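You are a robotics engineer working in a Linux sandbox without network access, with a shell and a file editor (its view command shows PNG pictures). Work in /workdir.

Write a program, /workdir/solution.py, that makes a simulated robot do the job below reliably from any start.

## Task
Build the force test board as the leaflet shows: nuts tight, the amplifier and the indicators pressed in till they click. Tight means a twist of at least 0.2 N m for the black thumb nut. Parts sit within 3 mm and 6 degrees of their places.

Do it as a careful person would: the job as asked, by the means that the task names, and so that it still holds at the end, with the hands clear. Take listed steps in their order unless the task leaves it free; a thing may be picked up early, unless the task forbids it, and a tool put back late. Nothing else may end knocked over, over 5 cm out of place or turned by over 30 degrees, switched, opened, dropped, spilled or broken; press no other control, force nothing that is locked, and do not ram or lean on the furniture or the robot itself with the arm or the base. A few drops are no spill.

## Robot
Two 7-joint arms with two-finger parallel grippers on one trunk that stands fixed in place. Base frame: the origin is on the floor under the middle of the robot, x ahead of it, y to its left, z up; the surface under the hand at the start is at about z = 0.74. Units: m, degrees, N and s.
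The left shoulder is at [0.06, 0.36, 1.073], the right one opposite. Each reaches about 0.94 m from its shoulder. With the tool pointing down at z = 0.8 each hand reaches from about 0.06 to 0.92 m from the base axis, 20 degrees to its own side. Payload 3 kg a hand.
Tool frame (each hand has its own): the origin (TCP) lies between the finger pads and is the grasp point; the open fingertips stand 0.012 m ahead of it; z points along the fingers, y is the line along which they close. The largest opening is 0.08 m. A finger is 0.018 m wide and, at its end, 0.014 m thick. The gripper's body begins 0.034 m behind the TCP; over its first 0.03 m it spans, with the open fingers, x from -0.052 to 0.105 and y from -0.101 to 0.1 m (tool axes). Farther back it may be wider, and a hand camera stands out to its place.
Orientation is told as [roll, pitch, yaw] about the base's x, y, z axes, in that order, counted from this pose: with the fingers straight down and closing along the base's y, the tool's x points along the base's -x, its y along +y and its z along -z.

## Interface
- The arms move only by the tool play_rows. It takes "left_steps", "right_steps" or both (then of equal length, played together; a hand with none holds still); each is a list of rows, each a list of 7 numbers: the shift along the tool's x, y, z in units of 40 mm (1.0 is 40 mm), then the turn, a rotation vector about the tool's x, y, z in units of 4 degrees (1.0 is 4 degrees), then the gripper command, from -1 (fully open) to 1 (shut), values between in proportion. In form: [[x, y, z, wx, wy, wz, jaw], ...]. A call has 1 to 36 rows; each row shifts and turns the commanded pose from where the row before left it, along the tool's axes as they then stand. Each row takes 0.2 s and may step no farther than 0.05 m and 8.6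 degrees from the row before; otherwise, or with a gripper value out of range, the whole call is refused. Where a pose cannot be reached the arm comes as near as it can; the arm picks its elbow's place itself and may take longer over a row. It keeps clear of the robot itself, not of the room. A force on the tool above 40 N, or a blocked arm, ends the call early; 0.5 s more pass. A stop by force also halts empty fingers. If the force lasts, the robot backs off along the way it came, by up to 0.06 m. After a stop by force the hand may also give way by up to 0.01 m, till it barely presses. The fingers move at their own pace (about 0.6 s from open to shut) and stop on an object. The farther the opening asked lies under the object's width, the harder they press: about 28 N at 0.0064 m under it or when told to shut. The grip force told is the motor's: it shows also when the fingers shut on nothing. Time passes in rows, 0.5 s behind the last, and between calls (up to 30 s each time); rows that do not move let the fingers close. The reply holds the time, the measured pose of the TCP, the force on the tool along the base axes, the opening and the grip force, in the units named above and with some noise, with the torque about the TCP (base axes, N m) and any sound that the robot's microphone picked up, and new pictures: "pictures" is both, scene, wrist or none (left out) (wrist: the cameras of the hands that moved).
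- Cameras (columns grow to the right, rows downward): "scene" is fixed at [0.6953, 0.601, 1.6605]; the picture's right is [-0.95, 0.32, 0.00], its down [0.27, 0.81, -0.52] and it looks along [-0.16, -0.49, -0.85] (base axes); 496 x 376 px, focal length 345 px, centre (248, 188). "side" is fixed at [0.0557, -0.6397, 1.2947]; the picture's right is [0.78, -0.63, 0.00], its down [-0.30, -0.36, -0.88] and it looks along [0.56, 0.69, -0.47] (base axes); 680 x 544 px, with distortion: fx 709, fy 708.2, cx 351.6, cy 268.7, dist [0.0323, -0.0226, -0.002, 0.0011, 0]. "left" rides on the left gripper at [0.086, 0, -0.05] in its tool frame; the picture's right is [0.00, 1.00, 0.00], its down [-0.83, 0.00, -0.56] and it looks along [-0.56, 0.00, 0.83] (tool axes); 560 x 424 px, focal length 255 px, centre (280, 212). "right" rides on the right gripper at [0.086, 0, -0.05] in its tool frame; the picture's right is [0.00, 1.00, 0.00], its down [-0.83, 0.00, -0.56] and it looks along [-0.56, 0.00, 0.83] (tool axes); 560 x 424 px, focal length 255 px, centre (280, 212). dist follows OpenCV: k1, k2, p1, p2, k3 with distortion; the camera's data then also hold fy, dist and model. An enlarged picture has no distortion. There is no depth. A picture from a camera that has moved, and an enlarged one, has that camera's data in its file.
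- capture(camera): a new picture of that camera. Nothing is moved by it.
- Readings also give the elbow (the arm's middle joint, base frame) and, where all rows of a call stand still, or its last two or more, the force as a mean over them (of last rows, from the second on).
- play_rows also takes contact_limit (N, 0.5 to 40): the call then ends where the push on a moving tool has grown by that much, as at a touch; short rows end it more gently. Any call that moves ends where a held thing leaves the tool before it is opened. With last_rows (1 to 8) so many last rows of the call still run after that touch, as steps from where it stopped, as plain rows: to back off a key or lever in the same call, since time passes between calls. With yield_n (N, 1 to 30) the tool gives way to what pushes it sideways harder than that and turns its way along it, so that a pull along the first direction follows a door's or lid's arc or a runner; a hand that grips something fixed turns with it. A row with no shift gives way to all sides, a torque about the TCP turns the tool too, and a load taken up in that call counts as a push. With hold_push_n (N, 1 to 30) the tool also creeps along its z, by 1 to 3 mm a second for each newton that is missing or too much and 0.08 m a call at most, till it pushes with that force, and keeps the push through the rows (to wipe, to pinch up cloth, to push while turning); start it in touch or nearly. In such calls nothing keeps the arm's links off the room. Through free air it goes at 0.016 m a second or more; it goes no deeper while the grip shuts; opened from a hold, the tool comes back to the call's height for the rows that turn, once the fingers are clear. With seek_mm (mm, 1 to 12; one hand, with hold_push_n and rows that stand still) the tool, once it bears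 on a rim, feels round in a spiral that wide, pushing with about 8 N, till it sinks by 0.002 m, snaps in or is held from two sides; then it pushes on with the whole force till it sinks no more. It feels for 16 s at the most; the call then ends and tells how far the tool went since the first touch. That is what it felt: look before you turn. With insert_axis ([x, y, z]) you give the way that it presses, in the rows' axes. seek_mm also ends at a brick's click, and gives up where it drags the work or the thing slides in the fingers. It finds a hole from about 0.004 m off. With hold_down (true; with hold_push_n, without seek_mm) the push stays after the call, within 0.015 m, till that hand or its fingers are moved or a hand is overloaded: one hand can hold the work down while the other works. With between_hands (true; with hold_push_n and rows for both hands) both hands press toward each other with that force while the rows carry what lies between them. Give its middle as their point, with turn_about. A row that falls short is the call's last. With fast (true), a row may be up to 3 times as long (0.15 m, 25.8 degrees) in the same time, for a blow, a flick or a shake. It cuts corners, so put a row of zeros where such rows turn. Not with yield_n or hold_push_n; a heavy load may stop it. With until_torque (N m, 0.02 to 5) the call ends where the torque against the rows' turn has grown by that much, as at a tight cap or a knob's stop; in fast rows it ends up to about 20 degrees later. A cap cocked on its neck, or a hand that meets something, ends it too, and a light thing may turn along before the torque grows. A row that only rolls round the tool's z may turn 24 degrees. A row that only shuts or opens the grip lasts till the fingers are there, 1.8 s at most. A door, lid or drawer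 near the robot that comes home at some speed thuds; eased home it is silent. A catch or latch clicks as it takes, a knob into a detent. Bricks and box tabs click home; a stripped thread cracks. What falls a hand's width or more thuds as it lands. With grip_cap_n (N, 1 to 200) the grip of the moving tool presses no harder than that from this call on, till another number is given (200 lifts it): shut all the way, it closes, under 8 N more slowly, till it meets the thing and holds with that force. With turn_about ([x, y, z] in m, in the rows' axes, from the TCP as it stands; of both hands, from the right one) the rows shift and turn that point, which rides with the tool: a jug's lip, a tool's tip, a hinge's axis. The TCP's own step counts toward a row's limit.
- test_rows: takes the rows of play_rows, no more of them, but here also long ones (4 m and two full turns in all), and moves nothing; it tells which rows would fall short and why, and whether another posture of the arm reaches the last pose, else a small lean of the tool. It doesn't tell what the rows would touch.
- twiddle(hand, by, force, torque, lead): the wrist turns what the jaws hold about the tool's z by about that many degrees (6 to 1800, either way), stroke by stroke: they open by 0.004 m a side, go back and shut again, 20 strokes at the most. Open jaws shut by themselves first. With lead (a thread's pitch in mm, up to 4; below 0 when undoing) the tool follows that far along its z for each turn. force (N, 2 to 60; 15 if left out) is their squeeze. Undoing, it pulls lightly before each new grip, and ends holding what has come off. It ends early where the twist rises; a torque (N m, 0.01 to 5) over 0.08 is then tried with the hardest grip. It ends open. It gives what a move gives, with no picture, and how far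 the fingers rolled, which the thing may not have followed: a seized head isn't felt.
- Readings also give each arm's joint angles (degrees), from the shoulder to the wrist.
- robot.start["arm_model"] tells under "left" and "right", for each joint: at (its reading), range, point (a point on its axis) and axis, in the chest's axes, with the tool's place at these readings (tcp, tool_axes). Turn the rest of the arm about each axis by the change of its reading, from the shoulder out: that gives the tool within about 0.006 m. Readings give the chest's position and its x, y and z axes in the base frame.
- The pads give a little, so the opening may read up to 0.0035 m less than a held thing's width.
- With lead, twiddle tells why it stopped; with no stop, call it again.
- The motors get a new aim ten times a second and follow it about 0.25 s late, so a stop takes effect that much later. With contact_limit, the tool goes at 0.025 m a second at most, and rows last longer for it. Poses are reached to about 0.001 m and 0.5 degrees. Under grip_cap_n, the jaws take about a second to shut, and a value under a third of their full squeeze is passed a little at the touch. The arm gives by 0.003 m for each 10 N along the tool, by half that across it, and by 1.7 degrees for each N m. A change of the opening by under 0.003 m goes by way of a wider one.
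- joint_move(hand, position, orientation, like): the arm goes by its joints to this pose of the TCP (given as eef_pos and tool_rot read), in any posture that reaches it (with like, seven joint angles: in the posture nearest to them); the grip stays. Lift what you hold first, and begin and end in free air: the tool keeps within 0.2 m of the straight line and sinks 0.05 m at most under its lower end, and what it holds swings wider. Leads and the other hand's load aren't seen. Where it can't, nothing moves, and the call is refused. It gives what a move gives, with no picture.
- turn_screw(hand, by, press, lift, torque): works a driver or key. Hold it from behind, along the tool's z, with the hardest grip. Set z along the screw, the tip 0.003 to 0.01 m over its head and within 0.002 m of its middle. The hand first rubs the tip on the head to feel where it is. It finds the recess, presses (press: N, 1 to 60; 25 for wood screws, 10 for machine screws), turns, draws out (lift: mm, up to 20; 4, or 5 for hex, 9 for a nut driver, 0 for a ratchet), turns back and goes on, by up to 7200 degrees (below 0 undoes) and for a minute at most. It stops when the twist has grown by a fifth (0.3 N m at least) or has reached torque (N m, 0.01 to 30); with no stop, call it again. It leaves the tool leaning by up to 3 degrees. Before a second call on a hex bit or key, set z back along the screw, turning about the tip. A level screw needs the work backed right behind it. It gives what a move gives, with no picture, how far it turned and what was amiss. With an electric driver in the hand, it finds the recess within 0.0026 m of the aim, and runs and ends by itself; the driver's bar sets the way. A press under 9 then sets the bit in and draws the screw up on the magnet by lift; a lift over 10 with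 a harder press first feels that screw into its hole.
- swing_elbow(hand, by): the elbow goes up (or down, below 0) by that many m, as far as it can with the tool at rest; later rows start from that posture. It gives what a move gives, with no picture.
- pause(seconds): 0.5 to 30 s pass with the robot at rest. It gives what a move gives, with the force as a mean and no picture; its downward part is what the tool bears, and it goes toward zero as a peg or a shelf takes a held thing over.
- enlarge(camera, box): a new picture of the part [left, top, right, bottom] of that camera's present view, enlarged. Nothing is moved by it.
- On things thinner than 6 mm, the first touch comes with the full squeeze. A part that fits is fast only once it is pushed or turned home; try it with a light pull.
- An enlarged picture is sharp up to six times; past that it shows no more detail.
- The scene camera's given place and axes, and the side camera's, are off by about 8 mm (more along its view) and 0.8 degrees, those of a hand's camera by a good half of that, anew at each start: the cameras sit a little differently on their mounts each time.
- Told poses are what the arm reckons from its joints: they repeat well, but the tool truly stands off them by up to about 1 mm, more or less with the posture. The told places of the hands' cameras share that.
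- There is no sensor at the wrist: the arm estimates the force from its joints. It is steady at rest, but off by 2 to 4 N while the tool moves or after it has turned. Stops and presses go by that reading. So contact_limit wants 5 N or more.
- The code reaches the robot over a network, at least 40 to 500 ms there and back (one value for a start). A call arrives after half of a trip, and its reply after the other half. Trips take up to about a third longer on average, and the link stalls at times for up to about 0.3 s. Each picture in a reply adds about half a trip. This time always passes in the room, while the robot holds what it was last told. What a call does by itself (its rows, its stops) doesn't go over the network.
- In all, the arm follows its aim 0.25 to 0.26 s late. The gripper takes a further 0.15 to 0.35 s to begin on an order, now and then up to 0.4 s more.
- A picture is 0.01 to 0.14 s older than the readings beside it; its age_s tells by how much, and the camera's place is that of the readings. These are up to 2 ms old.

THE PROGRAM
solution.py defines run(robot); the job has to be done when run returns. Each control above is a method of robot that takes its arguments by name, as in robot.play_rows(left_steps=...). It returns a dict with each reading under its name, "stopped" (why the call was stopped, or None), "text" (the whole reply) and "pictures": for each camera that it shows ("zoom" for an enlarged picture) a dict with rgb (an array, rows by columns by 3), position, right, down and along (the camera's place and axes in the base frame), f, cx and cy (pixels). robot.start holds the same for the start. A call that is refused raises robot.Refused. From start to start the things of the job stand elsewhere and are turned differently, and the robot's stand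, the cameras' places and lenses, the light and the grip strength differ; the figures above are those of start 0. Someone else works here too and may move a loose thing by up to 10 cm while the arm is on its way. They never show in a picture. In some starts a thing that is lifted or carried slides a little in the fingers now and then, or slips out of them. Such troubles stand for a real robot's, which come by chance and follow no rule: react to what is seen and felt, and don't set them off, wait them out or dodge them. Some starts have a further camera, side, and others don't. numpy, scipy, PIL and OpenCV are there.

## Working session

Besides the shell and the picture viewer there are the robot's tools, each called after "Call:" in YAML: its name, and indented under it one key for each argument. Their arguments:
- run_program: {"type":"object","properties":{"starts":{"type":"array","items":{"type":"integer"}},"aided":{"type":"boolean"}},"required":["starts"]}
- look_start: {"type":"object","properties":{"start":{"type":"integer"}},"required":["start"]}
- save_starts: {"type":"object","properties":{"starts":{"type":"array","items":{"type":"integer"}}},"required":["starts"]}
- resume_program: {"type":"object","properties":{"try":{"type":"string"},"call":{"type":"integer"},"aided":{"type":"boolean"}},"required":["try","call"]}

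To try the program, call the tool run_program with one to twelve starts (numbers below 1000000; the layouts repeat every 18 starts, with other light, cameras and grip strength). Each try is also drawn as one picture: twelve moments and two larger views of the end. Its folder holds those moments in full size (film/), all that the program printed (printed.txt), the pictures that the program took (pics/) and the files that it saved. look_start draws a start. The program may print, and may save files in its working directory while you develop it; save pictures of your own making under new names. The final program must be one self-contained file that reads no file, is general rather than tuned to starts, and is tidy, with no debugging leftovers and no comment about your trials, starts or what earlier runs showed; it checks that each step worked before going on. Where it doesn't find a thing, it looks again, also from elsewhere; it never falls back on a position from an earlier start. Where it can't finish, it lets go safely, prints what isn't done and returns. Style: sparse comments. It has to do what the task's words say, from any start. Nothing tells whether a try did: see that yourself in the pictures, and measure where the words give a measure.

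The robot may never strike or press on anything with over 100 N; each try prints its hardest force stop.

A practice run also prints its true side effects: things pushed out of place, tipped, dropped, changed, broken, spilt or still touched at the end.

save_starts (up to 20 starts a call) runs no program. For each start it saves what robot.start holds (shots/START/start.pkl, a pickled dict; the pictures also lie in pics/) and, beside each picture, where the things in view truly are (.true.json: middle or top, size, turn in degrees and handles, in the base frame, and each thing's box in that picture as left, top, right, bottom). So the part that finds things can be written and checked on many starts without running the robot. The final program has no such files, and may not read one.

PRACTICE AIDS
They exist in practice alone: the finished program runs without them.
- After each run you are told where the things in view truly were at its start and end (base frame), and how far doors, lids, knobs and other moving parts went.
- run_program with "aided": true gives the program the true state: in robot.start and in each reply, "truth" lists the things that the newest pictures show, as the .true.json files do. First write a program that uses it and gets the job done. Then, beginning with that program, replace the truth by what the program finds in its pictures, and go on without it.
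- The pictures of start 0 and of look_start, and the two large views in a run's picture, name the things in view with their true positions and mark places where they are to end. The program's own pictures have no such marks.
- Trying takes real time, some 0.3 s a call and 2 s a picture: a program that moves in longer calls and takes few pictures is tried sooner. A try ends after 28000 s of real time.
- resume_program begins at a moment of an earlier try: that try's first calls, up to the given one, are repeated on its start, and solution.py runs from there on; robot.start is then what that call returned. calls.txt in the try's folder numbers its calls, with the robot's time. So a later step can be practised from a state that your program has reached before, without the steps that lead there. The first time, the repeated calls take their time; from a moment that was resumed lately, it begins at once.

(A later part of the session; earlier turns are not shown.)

```bash
cd /workdir && ls && wc -l src/*.py && cat mk.sh && cat dev/wrap.py && cat dev/sub.py
```

```text
__pycache__
dev
log.txt
mk.sh
pics
runs
shots
solution.py
src
src_013
src_016
src_021
src_024
src_029
start0
tmp
  352 src/a_core.py
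  104 src/b_shapes.py
  168 src/c_fit.py
  194 src/d_world.py
  214 src/e_see.py
  240 src/f_plan.py
  593 src/g_job.py
 1865 total
#!/bin/bash
# usage: mk.sh [extra dev file]  -> solution.py with the debug wrapper
cd /workdir; cat src/[a-z]_*.py dev/wrap.py "$@" > solution.py; python3 -m py_compile solution.py && python3 -m pyflakes solution.py 2>/dev/null | head


# ================= DEBUG WRAPPER (development only)
import builtins, pickle, time, traceback, os, resource
_F=open('log.txt','w'); _N=[0]; _T=[0.0]; _D=[0]
def _f(x):
    if isinstance(x,Pose): 
        return '(%s t%.0f h%.0f y%.0f)'%(_f(x.p),angle(x.axis,UP),heading(x.axis),heading(x.R[:,0]))
    if isinstance(x,np.ndarray): return '['+' '.join('%.1f'%v for v in x.ravel()*1e3)+']'
    if isinstance(x,Part): return '%s %s s%.2f'%(x.kind.name,_f(x.pose),x.score)
    if isinstance(x,Kind): return x.name
    if isinstance(x,Arm): return x.side
    if isinstance(x,(float,np.floating)): return '%.4g'%x
    return str(x)
def dbg(*a): builtins.print('%6.1f'%_T[0],' '*_D[0]+' '.join(_f(x) for x in a),file=_F,flush=True)
def print(*a):
    if not a[0].startswith('trying'): builtins.print(*a)
    dbg('PRINT',*a)
def _rel(J,q): return Pose(q.p-J.tray.p,q.R)
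_CAP=1800
class _Stop(Exception): pass
_read=Arm.read
def _read2(self,reply):
    _read(self,reply); _T[0]=reply['time']
    if _T[0]>_CAP: raise _Stop()
    x=[l for l in reply.get('text','').split('\n') if l and not l.startswith(('left_','right_','chest','time','left j','right j','stops so far','hardest press'))] if _T[0]>0 else []
    if x: dbg('   >',self.side[0],_f(self.pose.p),'F',reply[self.side+'_ft_force'],'w%.1f'%(self.width*1e3),' | '.join(l.replace('the force on the tool changed by as much as was asked; the commanded pose now lies on the row\'s line, as far along as the tool got','TOUCH')[:200] for l in x))
Arm.read=_read2
_VIEWS=[]
def _pic(name):
    orig=getattr(Arm,name)
    def f(self,*a,**k):
        v=orig(self,*a,**k); _N[0]+=1; v.n=_N[0]; _VIEWS.append(dict(n=v.n,side=self.side,tcp=v.tool.p,mount=self.mount,cast=self.cast,t=_T[0],width=self.width)); return v
    setattr(Arm,name,f)
_pic('look'); _pic('zoom')
_FITS=[]; _fit=fit
def fit(shape,views,poses,*a,**k):
    r=_fit(shape,views,poses,*a,**k); _FITS.append((r[0],[getattr(v,'n',0) for v in views],poses[0])); return r
_REC=[]
def _save(J):
    pickle.dump(dict(views=_VIEWS,rec=_REC),open('D.pkl','wb'))
def _keep(tag,kind,i,**k):
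    r,ns,first=_FITS[i]; _REC.append(dict(tag=tag,kind=getattr(kind,'name',kind),views=ns,pose=tuple(r.pose),score=r.score,first=tuple(first),t=_T[0],**k))
    return 'pic%s s%.2f d%s %.1fdeg'%(ns,r.score,_f(r.pose.p-first.p),angle_apart(r.pose.R,first.R))
def _wrap(name,before=None,after=None,obj=None):
    obj=obj or Job; orig=getattr(obj,name)
    def f(self,*a,**k):
        if before: before(self,*a,**k)
        n=len(_FITS); r=err=None
        try: r=orig(self,*a,**k); return r
        except Exception as e: err=e; raise
        finally:
            try:
                if after: after(self,n,r,err,*a,**k)
            except Exception: dbg('WRAPERR',traceback.format_exc()[-300:])
    setattr(obj,name,f)
_wrap('true_camera',after=lambda J,n,r,e,arm,p:dbg('cal',arm,arm.mount[:3],np.round(np.degrees(arm.mount[3:]),2).tolist(),np.round(arm.cast,2).tolist(),r,e))
def _after_survey(J,n,r,e):
    if e: return
    dbg('tray',J.tray,'leaflet',_rel(J,J.leaflet),'cpu',time.process_time())
    pickle.dump(dict(tray=tuple(J.tray),leaflet=tuple(J.leaflet),room=(J.room.corner,np.uint16(J.room.height*1e4)[::1]),loose=[(p.kind.name,tuple(p.pose),p.score) for p in J.loose]),open('W.pkl','wb'))
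_wrap('survey',after=_after_survey)
_wrap('take_stock',after=lambda J,n,r,e,v:dbg('stock',[x.n for x in v],'; '.join('%s %d,%d t%.0f %.2f'%(p.kind.name.split()[-1][:3]+p.kind.name[0],*((p.pose.p-J.tray.p)[:2]*1e3),angle(p.pose.axis,UP),p.score) for p in J.loose)))
_rec=recognise; _LAST=[]
def recognise(kind,views,*a):
    r=_rec(kind,views,*a); _LAST.append((r,[v.n for v in views])); return r
def _after_inspect(J,n,r,e,p):
    dbg('INSPECT',p._replace(pose=_rel(J,p.pose)),'->',*[q._replace(pose=_rel(J,q.pose)) for q,_ in _LAST],_LAST and _LAST[0][1],e or '')
    for q,ns in _LAST: _REC.append(dict(tag='inspect',kind=q.kind.name,views=ns,pose=tuple(q.pose),score=q.score,first=tuple(p.pose),t=_T[0]))
_wrap('inspect',before=lambda J,p:_LAST.clear(),after=_after_inspect)
def _before_pick(J,m,kind,T):
    tool=m.source@m.hold; dbg(' plan',m.arm,'w%.0f'%(m.width*1e3),'pitch%.0f'%np.degrees(np.arctan2(m.hold.R[2,0],-m.hold.R[2,2])),'at',m.hold.inverse().p,'tilt%.0f yaw%.0f'%(angle(tool.axis,-UP),lean_and_yaw(tool.R)[1]),'ROUGH'*m.rough,'to',m.targets and _rel(J,m.targets[0]),'strain %.1f crowd %.1f'%(m.arm.strain(tool,T),T.crowding(Pose.stack([tool]),finger_points(m.width,m.width+FINGER_GAP))[0]))
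_wrap('pick',before=_before_pick,after=lambda J,n,r,e,m,kind,T:dbg(' pick',_keep('pre',kind,n) if len(_FITS)>n else '','w%.1f g%.0f'%(m.arm.width*1e3,m.arm.reply[m.arm.side+'_finger_force']),e or ''))
_held=held_pose
def held_pose(kind,view,e):
    n=len(_FITS); r=_held(kind,view,e)
    _REC.append(dict(tag='hand',kind=kind.name,views=[view.n],pose=tuple(r or e),score=_FITS[n][0].score,first=tuple(e),t=_T[0]))
    dbg(' hand pic%d'%view.n,*['s%.2f'%f[0].score for f in _FITS[n:]],r and 'moved %s %.1fdeg'%(_f((r.p-e.p)@view.tool.R),angle_apart(r.R,e.R))); return r
_wrap('sight_board',after=lambda J,n,r,e,*a:dbg(' board',_keep('board','BASE' if J.free_seats(PANEL) else 'panel',n),_rel(J,J.board).p,'%.2f'%heading(J.board.R[:,0])))
def _after_line(J,n,r,e,m,*a):
    if r: dbg(' lined',r[1].p,'tilt%.0f yaw%.0f'%(angle(r[1].axis,-UP),lean_and_yaw(r[1].R)[1]),'lift %.1f'%(r[2]*1e3),'i',r[3])
    else: dbg(' lined',e)
_wrap('line_up',after=_after_line)
_wrap('let_go',before=lambda J,arm:dbg(' let go',arm.pose.p,'w%.1f'%(arm.width*1e3),'click',arm.clicked))
_wrap('gauge',after=lambda J,n,r,e,arm,kind,k:dbg(' gauge',kind,k,_keep('gauge',kind,-1),'h',r and '%.1f'%(r*1e3)))
_wrap('press',before=lambda J,*a:dbg(' press'))
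_wrap('screw',after=lambda J,n,r,e,arm,*a:dbg(' screwed',r,e or '',arm,arm.reply[arm.side+'_joint angles']))
_wrap('unwind',obj=Arm,after=lambda A,n,r,e:dbg(' UNWIND',A,e or '',A.reply[A.side+'_joint angles']))
_wrap('go',after=lambda J,n,r,e,arm,goal,*a,**k:e and dbg(' go FAILED',arm,e,goal,'at',arm.pose,'strain',float(arm.strain(goal,a[0])),[round(float(x),2) for x in arm.posture(goal) if np.ndim(x)==0],arm.reply[arm.side+'_joint angles']))
_wrap('advance',after=lambda J,n,r,e,kinds:(_save(J),_FITS.clear()))
_wrap('make_fast',after=lambda J,n,r,e,kind,k:dbg('DONE' if not e else 'NOT FAST',kind,k,e or ''))
_run=run
def run(robot):
    try: _run(robot)
    except _Stop: builtins.print('TIME CAP')
    except Exception: dbg('CRASH',traceback.format_exc()); builtins.print(traceback.format_exc()[-600:])
    _save(None); dbg('END cpu',time.process_time(),'MB',resource.getrusage(resource.RUSAGE_SELF).ru_maxrss//1024)
def sub(f,a,b):
    f=f if '/' in f else [g for g in __import__('glob').glob('/workdir/src/'+f+'_*.py')][0]
    s=open(f).read(); assert s.count(a)==1,(f,a,s.count(a)); open(f,'w').write(s.replace(a,b))
```

```bash
cd /workdir && cat src/g_*.py
```

```text
# ---------------------------------------------------------------- the job

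STEPS = (AMPLIFIER,), (DAMPER,), (CELL,), (SPACER,), (PANEL,), (NUT,), (GREEN_LAMP, RED_LAMP)
SNAPPING = AMPLIFIER, GREEN_LAMP, RED_LAMP
PANEL_TOP = 0.77
NUT_OPENING = NUT.widths[0] * MM + FINGER_GAP
SINK_PER_STROKE = 1.25 * MM * STROKE / 360
PANEL_CORNERS = slab(0, 0, 28, 120, 4)


class Job:
    def __init__(self, robot):
        self.robot = robot
        self.faults = Trouble, robot.Refused
        self.arms = [Arm(robot, "left"), Arm(robot, "right")]
        self.loose, self.fitted, self.misses, self.visits = [], [], [], []
        self.rounds = self.pops_seen_to = 0
        self.tray = self.board = self.bare = self.room = self.hollow = self.leaflet = self.focus = None

    # -- what is known

    def free_seats(self, kind):
        return [k for k in range(len(kind.seats)) if (kind, k) not in self.fitted]

    def built(self):
        return ([self.board.map(solid) for solid in BASE_SOLIDS]
                + [(self.board @ kind.seats[k]).map(kind.shape.points) for kind, k in self.fitted])

    def ground(self):
        return self.bare.plus(self.built())

    def likely(self):
        """Of each tint as many loose parts as are still to be fitted, and any others that showed clearly."""
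        groups = {kind.tint: tinted_like(kind) for kind in (*SMALL_KINDS, PANEL)}.values()
        return [part for kinds in groups for rank, part in enumerate(self.candidates(kinds))
                if part.score > 0.7 or rank < sum(len(self.free_seats(kind)) for kind in kinds)]

    def terrain(self, without=None, hollow=False):
        """All that the hands must keep clear of; unless hollow, tall things count as solid down to the table."""
        parts = [part.points for part in self.likely() if part is not without]
        return (self.hollow if hollow else self.room).plus(self.built() + parts)

    @property
    def clicked(self):
        return any(arm.clicked for arm in self.arms)

    @property
    def pops(self):
        return sum(arm.pops for arm in self.arms)

    def trust(self, part):
        misses = sum(kind is part.kind and norm(place - part.pose.p) < 15 * MM for kind, place in self.misses)
        return part.score - 0.2 * misses

    def visits_to(self, part):
        return sum(norm(place - part.pose.p) < 15 * MM for place in self.visits)

    def candidates(self, kinds):
        return sorted((part for part in self.loose if part.kind in kinds and self.trust(part) > 0.25),
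                      key=self.trust, reverse=True)

    def forget(self, part):
        self.loose = [other for other in self.loose if other is not part]

    def is_built_in(self, part):
        reach = 0.6 * min(part.kind.radius, 0.02)
        return (any(norm(part.pose.p - self.board.map(kind.seats[k].p)) < reach for kind, k in self.fitted)
                or self.lies_on_board(part) and np.median(self.ground().above(part.points)) < -MM)

    def lies_on_board(self, part):
        return bool(np.all(np.abs(self.board.inverse().map(part.pose.p)[:2]) < vec(42, 127) * MM))

    def seat_under(self, part):
        """The free seat that the part already stands on, if any."""
        for k in self.free_seats(part.kind):
            off = (self.board @ part.kind.seats[k]).inverse() @ part.pose
            askew = angle_apart(off.R, part.kind.likenesses.R).min()
            if norm(off.p[:2]) < 3 * MM and off.p[2] < part.kind.touch and askew < 20:
                return k
        return None

    # -- getting about

    def go(self, arm, goal, terrain, load=np.zeros((0, 3))):
        """Takes the tool to the goal through free air; load holds the points of what it carries."""
        openings = sorted((arm.width, arm.width if arm.holding else 0.04 * (1 - arm.jaw)))
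        points = np.vstack([finger_points(*openings), load])
        way = plan_way(arm, terrain, goal, points, hub_of(self.tray))
        arm.parked = False
        if not arm.move(*way):
            raise Trouble("the hand was stopped on its way")
        if not arm.is_near(goal) and arm.is_near(goal, 5):
            arm.move(goal, contact_limit=8)
        if not arm.is_near(goal):
            arm.balks.append(goal)
            arm.unwind()
            raise Trouble("the hand didn't get there")

    def park(self, arm, terrain):
        if not arm.parked:
            arm.set_opening(0.08 if arm.pose.p[2] > 0.95 else arm.width)
            self.go(arm, arm.rest, terrain)
            arm.parked = True

    def travel(self, arm, goal, terrain, **options):
        self.park(self.arms[arm is self.arms[0]], terrain)
        self.go(arm, goal, terrain, **options)

    def arm_for(self, place):
        return max(self.arms, key=lambda arm: arm.sign * place[1] - 0.1 * arm.parked)

    def views_of(self, arm, points, distance, count, margin=None, turned=False):
        """Pictures of the points from several sides; enlarged ones if a margin is given."""
        terrain, views = self.terrain(), []
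        poses = viewpoints(arm, terrain, self.terrain(hollow=True), points, distance, count, turned)
        while poses:
            pose = poses.pop(int(np.argmin(arm.travel_time(Pose.stack(poses)))))
            if margin is None:
                self.open_wide(arm, terrain)
            try:
                self.travel(arm, pose, terrain)
            except Trouble:
                continue
            views.append(arm.look() if margin is None else arm.zoom(points, margin))
        if len(views) < 2:
            raise Trouble("too few places to look from")
        return views

    def open_wide(self, arm, terrain):
        if arm.jaw > -1:
            lift = max(0.0, 20 * MM - terrain.above(arm.aim.map(OPEN_FINGERS), 7).min())
            arm.move(arm.aim.shifted(min(lift, 0.08) * UP))
            arm.grip(0.08)

    # -- looking round

    def locate_panel(self):
        for arm in self.arms:
            panel = find_panel(arm.view(self.robot.start["pictures"][arm.side]), PANEL_TOP)
            if panel:
                return panel
        for x, y, arm in itertools.product((0.55, 0.45, 0.65), (0.25, 0.05), self.arms):
            other = self.arms[arm is self.arms[0]]
            other.move(other.rest)
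            arm.move(Pose(vec(x, arm.sign * y, 1.05), TOOL_DOWN))
            panel = find_panel(arm.look(), PANEL_TOP)
            if panel:
                return panel
        raise Trouble("the panel isn't in sight")

    def lay_out(self, tray, leaflets, reach, clutter=None):
        self.tray = self.board = tray
        self.bare = Terrain.table(tray).plus(tray.map(solid) for solid in TRAY_SOLIDS)
        backed = self.bare.plus(solid for foot in leaflets for solid in leaflet_solids(foot))
        self.room = backed.plus(fences(tray, reach) + (clutter.columns() if clutter else []))
        self.hollow = backed.plus(fences(tray, 690), clutter) if clutter else self.room

    def true_camera(self, arm, panel):
        for distance in (0.27, 0.3, 0.25):
            views = self.views_of(arm, panel.map(PANEL_CORNERS), distance, 5, 12 * MM, turned=True)
            try:
                arm.mount, panel = calibrate(views, panel, arm.look())
                arm.cast = colour_cast(views, panel.map(PANEL_CORNERS))
                return panel
            except Trouble:
                panel = find_panel(arm.look(), panel.p[2] + 4 * MM) or panel
        raise Trouble(f"the {arm.side} camera can't be trued")

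    def sweep(self, arm, forward=0.0):
        """Wide pictures of this arm's half of the table."""
        terrain, views = self.terrain(), []
        self.open_wide(arm, terrain)
        for x, y in ((0.02, 0.09), (0.02, 0.28), (0.02, 0.47), (-0.13, 0.47), (-0.13, 0.28), (-0.13, 0.09)):
            pose = Pose(self.tray.p + vec(x + forward, arm.sign * y, 0.29), TOOL_DOWN)
            line = [pose.shifted(t * (arm.shoulder + 0.45 * EX - pose.p) * vec(1, 1, 0)) for t in np.linspace(0, 1, 30)]
            try:
                self.travel(arm, next((pose for pose in line if arm.strain(pose, terrain) < 0.7), pose), terrain)
            except Trouble:
                continue
            views.append(arm.look())
        return views

    def survey(self):
        panel = self.locate_panel()
        tray = Pose(panel.p - PANEL_REST.p, np.eye(3))
        self.lay_out(tray, [tray @ at(195, y, TABLE_LEVEL) for y in (-100, 100)], 420)
        views = []
        for arm in self.arms:
            panel = self.true_camera(arm, panel)
            views += self.sweep(arm)
        near = [view for view in views if abs(view.tool.p[1] - tray.p[1]) < 0.35]
        tray = tray.at_height(panel.p[2] - PANEL_REST.p[2])
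        base = fit(BASE_SHAPE, near, [tray.shifted(way * r * MM) for way in spokes(8) for r in (1, 6)],
                   stiffness((20, 20, 0.3), (0.02, 0.02, 3)), fine=0.8)[0]
        if base.score < 0.4:
            raise Trouble("the board's base isn't beside the panel")
        self.leaflet = find_leaflet(near, base.pose)
        self.lay_out(base.pose, [self.leaflet], 580, find_clutter(views, base.pose))
        self.loose = [Part(PANEL, panel, 1.0)]
        self.take_stock(views)

    def take_stock(self, views):
        panels = [part.points for part in self.loose if part.kind is PANEL]
        found = find_parts(views, self.ground().plus(panels), self.hollow, self.leaflet)
        known = self.loose + [part for part in found if not self.is_built_in(part)]
        self.loose = [part for tint in (*LEAST_TINT, PANEL.tint)
                      for part in distinct(part for part in known if part.kind.tint == tint)]
        if self.free_seats(PANEL) and not panels:
            poses = (find_panel(view, self.tray.p[2] + top * MM) for view in views for top in (10, 40, -10))
            self.loose += [Part(PANEL, pose, 1.0) for pose in itertools.islice(filter(None, poses), 1)]

    def look_round(self, place):
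        ring = vec(*place[:2], self.tray.p[2]) + 0.09 * spokes(8)
        self.take_stock(self.views_of(self.arm_for(place), ring, 0.28, 3))

    def look_everywhere(self):
        self.rounds += 1
        forward = (0.0, -0.07, 0.05)[self.rounds % 3]
        self.misses = self.misses[len(self.misses) // 2:]
        self.take_stock([view for arm in sorted(self.arms, key=lambda arm: arm.parked)
                         for view in self.sweep(arm, forward)])
        with suppress(Trouble):
            self.look_round(self.board.p + 0.07 * spokes(4)[self.rounds % 4])

    def inspect(self, part):
        """What lies there and how, from close by."""
        if part.kind is PANEL:
            sight = part.pose.map(PANEL_CORNERS), 0.26, 2, 10 * MM
        else:
            sight = part.pose.p[None], 0.19, 2 + (self.trust(part) < 0.5), part.kind.radius + 12 * MM
        self.focus = part.pose.p
        self.misses.append((part.kind, part.pose.p))
        views, ground = self.views_of(self.arm_for(part.pose.p), *sight), self.ground()
        found = max((recognise(kind, views, part.pose, ground) for kind in tinted_like(part.kind)),
                    key=lambda part: part.score)
        self.forget(part)
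        if found.score < 0.5 or self.is_built_in(found):
            if part.score < 0.5:
                self.focus = None
            raise Trouble(f"the {part.kind.name} isn't where it was seen")
        self.misses = [(kind, place) for kind, place in self.misses if norm(place - found.pose.p) > 15 * MM]
        self.loose = [other for other in self.loose if len(distinct([other, found])) > 1] + [found]
        return found

    def sight_board(self, arm, views, *in_the_way):
        shape, seat = (BASE_SHAPE, at(0, 0, 0)) if self.free_seats(PANEL) else (PANEL_SHAPE, PANEL.seats[0])
        expected = self.board @ seat
        tries = [expected.shifted(2 * MM * way) for way in (0 * UP, *spokes(8))]
        covers = (AMPLIFIER,) if self.free_seats(PANEL) else (NUT, GREEN_LAMP, RED_LAMP)
        covers = [(self.board @ kind.seats[k]).map(kind.shape.points) for kind, k in self.fitted if kind in covers]
        for view in views:
            fingers = np.split(view.tool.map(finger_points(arm.width, arm.width)), 2)
            view.hidden = outline(view, *covers, *fingers, *in_the_way, grow=3)
        fits = fit(shape, views, tries, stiffness((2, 2, 0.5), (0.05, 0.05, 0.3)), reach=2.5)
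        best = max(fits, key=lambda found: found.support - 1.5 * norm(found.pose.p - expected.p) / MM)
        for view in views:
            view.hidden[:] = False
        if best.score > 0.45:
            self.board = best.pose @ seat.inverse()

    # -- picking and placing

    def pick(self, move, kind, terrain):
        arm, over = move.arm, (move.source @ move.hold).shifted(move.lift)
        arm.set_opening(move.width + FINGER_GAP)
        self.travel(arm, over.shifted(move.slide), terrain)
        if not move.slide.any():
            return self.grasp(move, kind)
        try:
            if not arm.move(over, contact_limit=6):
                raise Trouble(f"the hand was stopped on its way to the {kind.name}")
            self.grasp(move, kind)
        finally:
            arm.move(over.shifted(move.slide), step=0.015)

    def grasp(self, move, kind):
        """From over the part: looks once more, grips it and lifts it."""
        arm, source, way = move.arm, move.source, unit(move.lift)
        view = arm.zoom(source.p, min(kind.radius, 0.06) + 8 * MM)
        spin = 0.01 if kind.round and abs(source.R[2, 2]) > 0.9 else 2
        seen = fit(kind.shape, [view], [source.shifted(3 * MM * v) for v in (0 * UP, *spokes(6))],
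                   stiffness((5, 5, 0.2), (0.3, 0.3, spin)), reach=3)[0]
        if seen.score < 0.4 * self.terrain(hollow=True).in_sight(view.eye.p, source.map(kind.shape.points[::5])) ** 2:
            raise Trouble(f"the {kind.name} has moved")
        tool = (seen.pose if seen.score > 0.4 else source) @ move.hold
        arm.move(tool.shifted(move.lift))
        free = arm.move(tool, contact_limit=8)
        if free or (arm.pose.p - tool.p) @ way < 2.5 * MM:
            if not free:
                arm.move(arm.aim.shifted(1.5 * MM * way))
            arm.grip(0)
            if arm.holding and (move.rough or abs(arm.width + MM - move.width) < 3 * MM):
                arm.move(tool.shifted(move.lift), step=0.012)
                if not arm.holding:
                    raise Trouble(f"the {kind.name} has slipped out")
                return
            arm.grip(max(move.width, arm.width) + FINGER_GAP)
        arm.move(tool.shifted(move.lift))
        arm.balks.append(tool)
        raise Trouble(f"the fingers didn't get the {kind.name}")

    def carry(self, move, kind, terrain, pose):
        self.travel(move.arm, pose @ move.hold, terrain, load=move.hold.inverse().map(kind.shape.points[::3]))
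        if not move.arm.holding:
            raise Trouble(f"the {kind.name} has slipped out")

    def let_go(self, arm):
        arm.grip(arm.width + FINGER_GAP)
        arm.move(arm.aim.shifted(0.035 * UP), step=0.015)

    def lay_down(self, move, kind, terrain, targets):
        target, lift, index = plan_release(move, terrain, kind, targets, 6 * MM)
        self.carry(move, kind, terrain, target.shifted(0.035 * UP))
        move.arm.move((target @ move.hold).shifted((lift - MM) * UP), contact_limit=6)
        self.let_go(move.arm)
        self.loose.append(Part(kind, squared(kind, targets[index]), 0.9))

    def line_up(self, move, kind, terrain, over):
        """Holds the part at that height over a free seat, by what the camera shows of both."""
        def plan():
            return plan_release(move, terrain, kind, [self.board @ kind.seats[k] for k in seats], kind.entry + 2 * MM)

        arm, seats = move.arm, self.free_seats(kind)
        target, lift, index = plan()
        for _ in range(4):
            self.carry(move, kind, terrain, target.shifted(over * UP))
            view = arm.zoom([target.p + over * UP, target.p + 0.3 * kind.touch * UP], min(kind.radius, 0.05) + 22 * MM)
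            held = held_pose(kind, view, view.tool @ move.hold.inverse())
            if held is None:
                raise Trouble(f"the {kind.name} doesn't show in the hand")
            move = move._replace(hold=held.inverse() @ view.tool)
            if kind is not PANEL:
                self.sight_board(arm, [view], held.map(kind.shape.points))
            target, lift, index = plan()
            tool = target @ move.hold
            if arm.is_near(tool.shifted(over * UP), 1.7):
                return move, tool, min(lift, kind.entry + 2 * MM), seats[index]
        raise Trouble(f"the {kind.name} won't line up")

    def insert(self, move, kind, terrain):
        """Puts the held part on a free seat, and gives that seat."""
        arm, over, snaps = move.arm, kind.touch + 0.02, kind in SNAPPING
        for _ in range(2):
            move, tool, lift, seat = self.line_up(move, kind, terrain, over)
            arm.move(tool.shifted(over * UP))
            if arm.move(tool.shifted((kind.touch + 4 * MM) * UP), contact_limit=8):
                arm.move(tool.shifted((lift - 3 * MM * snaps) * UP), step=2 * MM, contact_limit=6)
            caught = min(lift, kind.entry) if snaps else max(lift, kind.thread) + 2 * MM
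            if arm.holding and not arm.clicked and arm.pose.p[2] - tool.p[2] > caught:
                arm.push(12 if snaps else 8, seek_mm=4)
            if arm.clicked or not arm.holding or arm.pose.p[2] - tool.p[2] < (kind.entry + kind.touch) / 2:
                if snaps:
                    arm.move(arm.pose.shifted(0.5 * MM * UP))  # fingertips that bear on the panel catch as they open
                self.let_go(arm)
                return seat
            arm.move(arm.aim.at_height(tool.p[2] + over), step=0.01)
        raise Trouble(f"the {kind.name} won't go on")

    # -- making a part fast

    def stand_over(self, kind, seat, opening, tried):
        """Brings a hand upright over the seat, turned so that it can work there with that opening; gives its arm."""
        terrain = self.terrain()
        tools = Pose.stack([Pose(seat.p + (kind.top + FINGERTIP + 2 * MM) * UP, tool_axes(yaw))
                            for yaw in range(0, 360, 15)])
        costs = np.minimum(terrain.crowding(tools.shifted(kind.entry * UP), finger_points(opening, opening)), 20)
        costs += sum(5 * (angle_apart(tools.R, R) < 50) for R in tried)
        rolls = ROLLS if kind is NUT else ROLLS[:1]
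        costs = np.array([costs + 0.3 * arm.travel_time(tools) + 2 * arm.parked
                          + 8 * np.max([arm.strain(tools @ roll, terrain) for roll in rolls], 0)
                          for arm in self.arms])
        a, k = np.unravel_index(costs.argmin(), costs.shape)
        self.travel(self.arms[a], tools.take(k).at_height(seat.p[2] + kind.touch + 0.035), terrain)
        return self.arms[a]

    def gauge(self, arm, kind, k):
        """How high over its seat the part sits; None if it doesn't show there."""
        seat = self.board @ kind.seats[k]
        view = arm.zoom([seat.p, seat.p + kind.touch * UP], min(kind.radius, 0.05) + 20 * MM)
        if kind is not PANEL:
            self.sight_board(arm, [view], seat.map(kind.shape.points))
            seat = self.board @ kind.seats[k]
        tries = [seat.shifted(height * UP) for height in np.arange(0, kind.touch + 2 * MM, 1.5 * MM)]
        best = fit(kind.shape, [view], tries, stiffness((0.7, 0.7, 2), (1, 1, 0.3)), reach=2)[0]
        shown = best.score > 0.4 and has_tint(kind, [view], best.pose)
        upside_down = kind is AMPLIFIER and turned_over([view], best.pose)
        return best.pose.p[2] - seat.p[2] if shown and not upside_down else None

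    def press(self, arm, kind, place, opening):
        """Pushes the part home with the fingertips, or rubs it off a ledge of the stud."""
        start = arm.aim
        arm.grip(opening)
        arm.move(Pose(place + (kind.top + FINGERTIP - 2 * MM) * UP, start.R), step=3 * MM, contact_limit=7)
        if kind in SNAPPING:
            for force in (12, 20, 28):
                if not self.clicked:
                    arm.push(force)
        else:
            arm.rub(8, 2.5 * MM)
        arm.move(start, step=0.015)

    def screw(self, arm, seat, height):
        """Turns the nut down from that height, and on till the hardest grip slips on it."""
        start, lowest = arm.aim, Pose(seat.p + 7.7 * MM * UP, arm.aim.R)
        arm.grip(NUT_OPENING)
        arm.move(lowest.at_height(start.p[2]))
        arm.move(lowest.shifted(max(height, 0) * UP), contact_limit=8)
        arm.grip(0)
        held = abs(arm.width + MM - NUT.widths[0] * MM) < 3 * MM
        strokes = max(4 if arm.squeeze > 30 else 8, round(height / SINK_PER_STROKE) + 1)
        heights = np.maximum(height - SINK_PER_STROKE * np.arange(strokes + 1), 0)
        arm.set_opening(NUT_OPENING)
        turned = held and all(arm.stroke(lowest, *pair) for pair in zip(heights, heights[1:]))
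        arm.hold()
        arm.move(arm.aim.at_height(start.p[2]), step=0.015)
        return turned

    def make_fast(self, kind, k):
        """Sees that the part is on its seat and pressed or screwed home."""
        opening = NUT_OPENING if kind is NUT else 12 * MM * kind.flips
        blind, efforts = [], 0
        for _ in range(7):
            arm = self.stand_over(kind, self.board @ kind.seats[k], opening, blind)
            height = self.gauge(arm, kind, k)
            seat = self.board @ kind.seats[k]
            if height is None:
                blind.append(arm.aim.R)
                if len(blind) > 2:
                    break
            elif kind is NUT and height < NUT.entry:
                if efforts and height < 1.2 * MM:
                    return
                efforts = self.screw(arm, seat, height) and height < 1.2 * MM
            elif height < 2 * MM and (kind not in SNAPPING or self.clicked):
                return
            elif height < 2 * MM and efforts > 1:
                print(f"the {kind.name} sits flush after two hard presses, but gave no click")
                return
            else:
                self.press(arm, kind, seat.p + min(height, kind.touch) * UP, 12 * MM if kind is NUT else opening)
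                efforts += kind in SNAPPING
        raise Trouble(f"the {kind.name} isn't home")

    # -- the steps

    def next_part(self, kinds):
        def promise(part):
            lying = part.kind.shape is LAMP_SHAPE and part.pose.axis[2] < 0.7
            strayed = part.score > 0.65 and self.lies_on_board(part)
            return (min(self.trust(part), 0.55) + 0.01 * part.score + 0.3 * strayed + 0.05 * lying
                    - 0.04 * self.visits_to(part))

        wanted = [kind for kind in kinds if self.free_seats(kind)]
        for _ in range(2):
            spare = [kind for kind in tinted_like(wanted[0])
                     if len(self.candidates([kind])) > len(self.free_seats(kind))]
            parts = self.candidates(wanted) or [part for part in self.candidates(spare) if part.score < 0.7]
            if parts:
                return max(parts, key=promise)
            self.look_everywhere()
        raise Trouble(f"no {wanted[0].name} is in sight")

    def plan(self, part):
        """What to move next for this part's sake: itself, or else a thing in its way. Gives that part and the move."""
        def shift(thing):
            return plan_shift(self.arms, self.terrain(without=thing), self.terrain(without=thing, hollow=True),
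                              self.tray, thing, 1 + min(self.visits_to(part), 3))

        kind, terrain = part.kind, self.terrain(without=part)
        goals = [(self.board @ kind.seats[k]).shifted(kind.entry * UP) for k in self.free_seats(kind)]
        others = [other for other in self.likely() if other is not part and other.kind is not PANEL]
        in_the_way = [other for other in others if self.free_seats(PANEL) and self.lies_on_board(other)]
        if not in_the_way:
            move, tight = plan_move(self.arms, terrain, self.tray, part, goals), goals[0].p
            if move is None and has_room(self.arms, terrain, kind, goals):
                move, tight = shift(part), part.pose.p
            if move:
                return part, move._replace(targets=None) if move.targets is goals else move
            others.sort(key=lambda other: norm(other.pose.p - tight))
            in_the_way = [other for other in others if norm(other.pose.p - tight) < 0.13]
        for other in in_the_way[:3]:
            other = self.inspect(other)
            move = shift(other)
            if move:
                return other, move
        raise Trouble(f"no room for the fingers round the {kind.name}")

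    def bring(self, part):
        """Carries a part a stage on; gives the seat if that was the last stage."""
        part, move = self.plan(part)
        kind, terrain = part.kind, self.terrain(without=part)
        if kind is PANEL:
            corners = self.board.map(slab(0, 0, 40, 125, 30))
            self.sight_board(move.arm, self.views_of(move.arm, corners, 0.26, 2, 10 * MM))
        self.forget(part)
        self.pick(move, kind, terrain)
        try:
            if move.targets:
                return self.lay_down(move, kind, terrain, move.targets)
            return self.insert(move, kind, terrain)
        except self.faults:
            back = move.source.p - move.arm.pose.p
            self.focus = move.arm.pose.p + min(0.08, norm(back)) * unit(back)
            if move.arm.holding:
                move.arm.balks.append(move.arm.pose)
                self.lay_down(move, kind, terrain, [move.source])
                self.focus = None
            raise

    def advance(self, kinds):
        """Fits one part, or brings it a stage nearer to that."""
        self.focus = None
        part = self.inspect(self.next_part(kinds))
        kind, seat = part.kind, self.seat_under(part)
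        self.visits.append(part.pose.p)
        if kind not in kinds or not self.free_seats(kind):
            return
        self.await_click()
        if seat is None:
            seat = self.bring(part)
        if seat is not None:
            self.forget(part)
            self.secure(kind, seat)

    def await_click(self):
        for arm in self.arms:
            arm.clicked = False

    def secure(self, kind, seat):
        self.focus = self.board.map(kind.seats[seat].p)
        self.make_fast(kind, seat)
        self.fitted.append((kind, seat))
        self.visits = []
        self.loose = [other for other in self.loose if not self.is_built_in(other)]

    def press_again(self):
        """A pop means that some part has left its catch, though it may look seated."""
        print("heard a pop: pressing the parts home again")
        pops, exposed = self.pops, (AMPLIFIER,) if self.free_seats(PANEL) else (GREEN_LAMP, RED_LAMP)
        for kind, seat in [entry for entry in self.fitted if entry[0] in exposed]:
            self.fitted.remove((kind, seat))
            self.await_click()
            self.secure(kind, seat)
        self.pops_seen_to = pops

    def set_down(self, arm):
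        """Lowers what the hand still holds till it bears on something, and lets go."""
        hand = arm.aim.map(np.vstack([finger_points(arm.width, arm.width), BODY_POINTS]))
        arm.move(arm.aim.shifted((3 * MM - self.terrain().above(hand, 2).min()) * UP), contact_limit=6)
        self.focus = arm.pose.p
        self.let_go(arm)

    def complete(self, steps):
        """Does the last of these steps, and any earlier one that has come undone."""
        for _ in range(11 + 6 * sum(len(kind.seats) for kind in steps[-1])):
            pending = [kinds for kinds in steps if any(map(self.free_seats, kinds))]
            try:
                if pending:
                    self.advance(pending[0])
                elif self.pops > self.pops_seen_to:
                    self.press_again()
                else:
                    return
            except self.faults as trouble:
                print("trying again:", trouble)
                with suppress(*self.faults):
                    for arm in filter(lambda arm: arm.holding, self.arms):
                        self.set_down(arm)
                    if self.focus is not None:
                        self.look_round(self.focus)
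        raise Trouble(f"gave up on the {steps[-1][-1].name}")

    def withdraw(self):
        for arm in self.arms if self.room else ():
            with suppress(*self.faults):
                if arm.holding:
                    self.set_down(arm)
                self.park(arm, self.terrain())


def run(robot):
    job = Job(robot)
    try:
        job.survey()
        for last in range(len(STEPS)):
            job.complete(STEPS[:last + 1])
        print("The board is built.")
    except job.faults as trouble:
        missing = [kind.name for kinds in STEPS for kind in kinds for _ in job.free_seats(kind)]
        print(f"Stopped: {trouble}. Not done: {', '.join(missing) or 'a part may be out of its catch'}.")
    job.withdraw()
```

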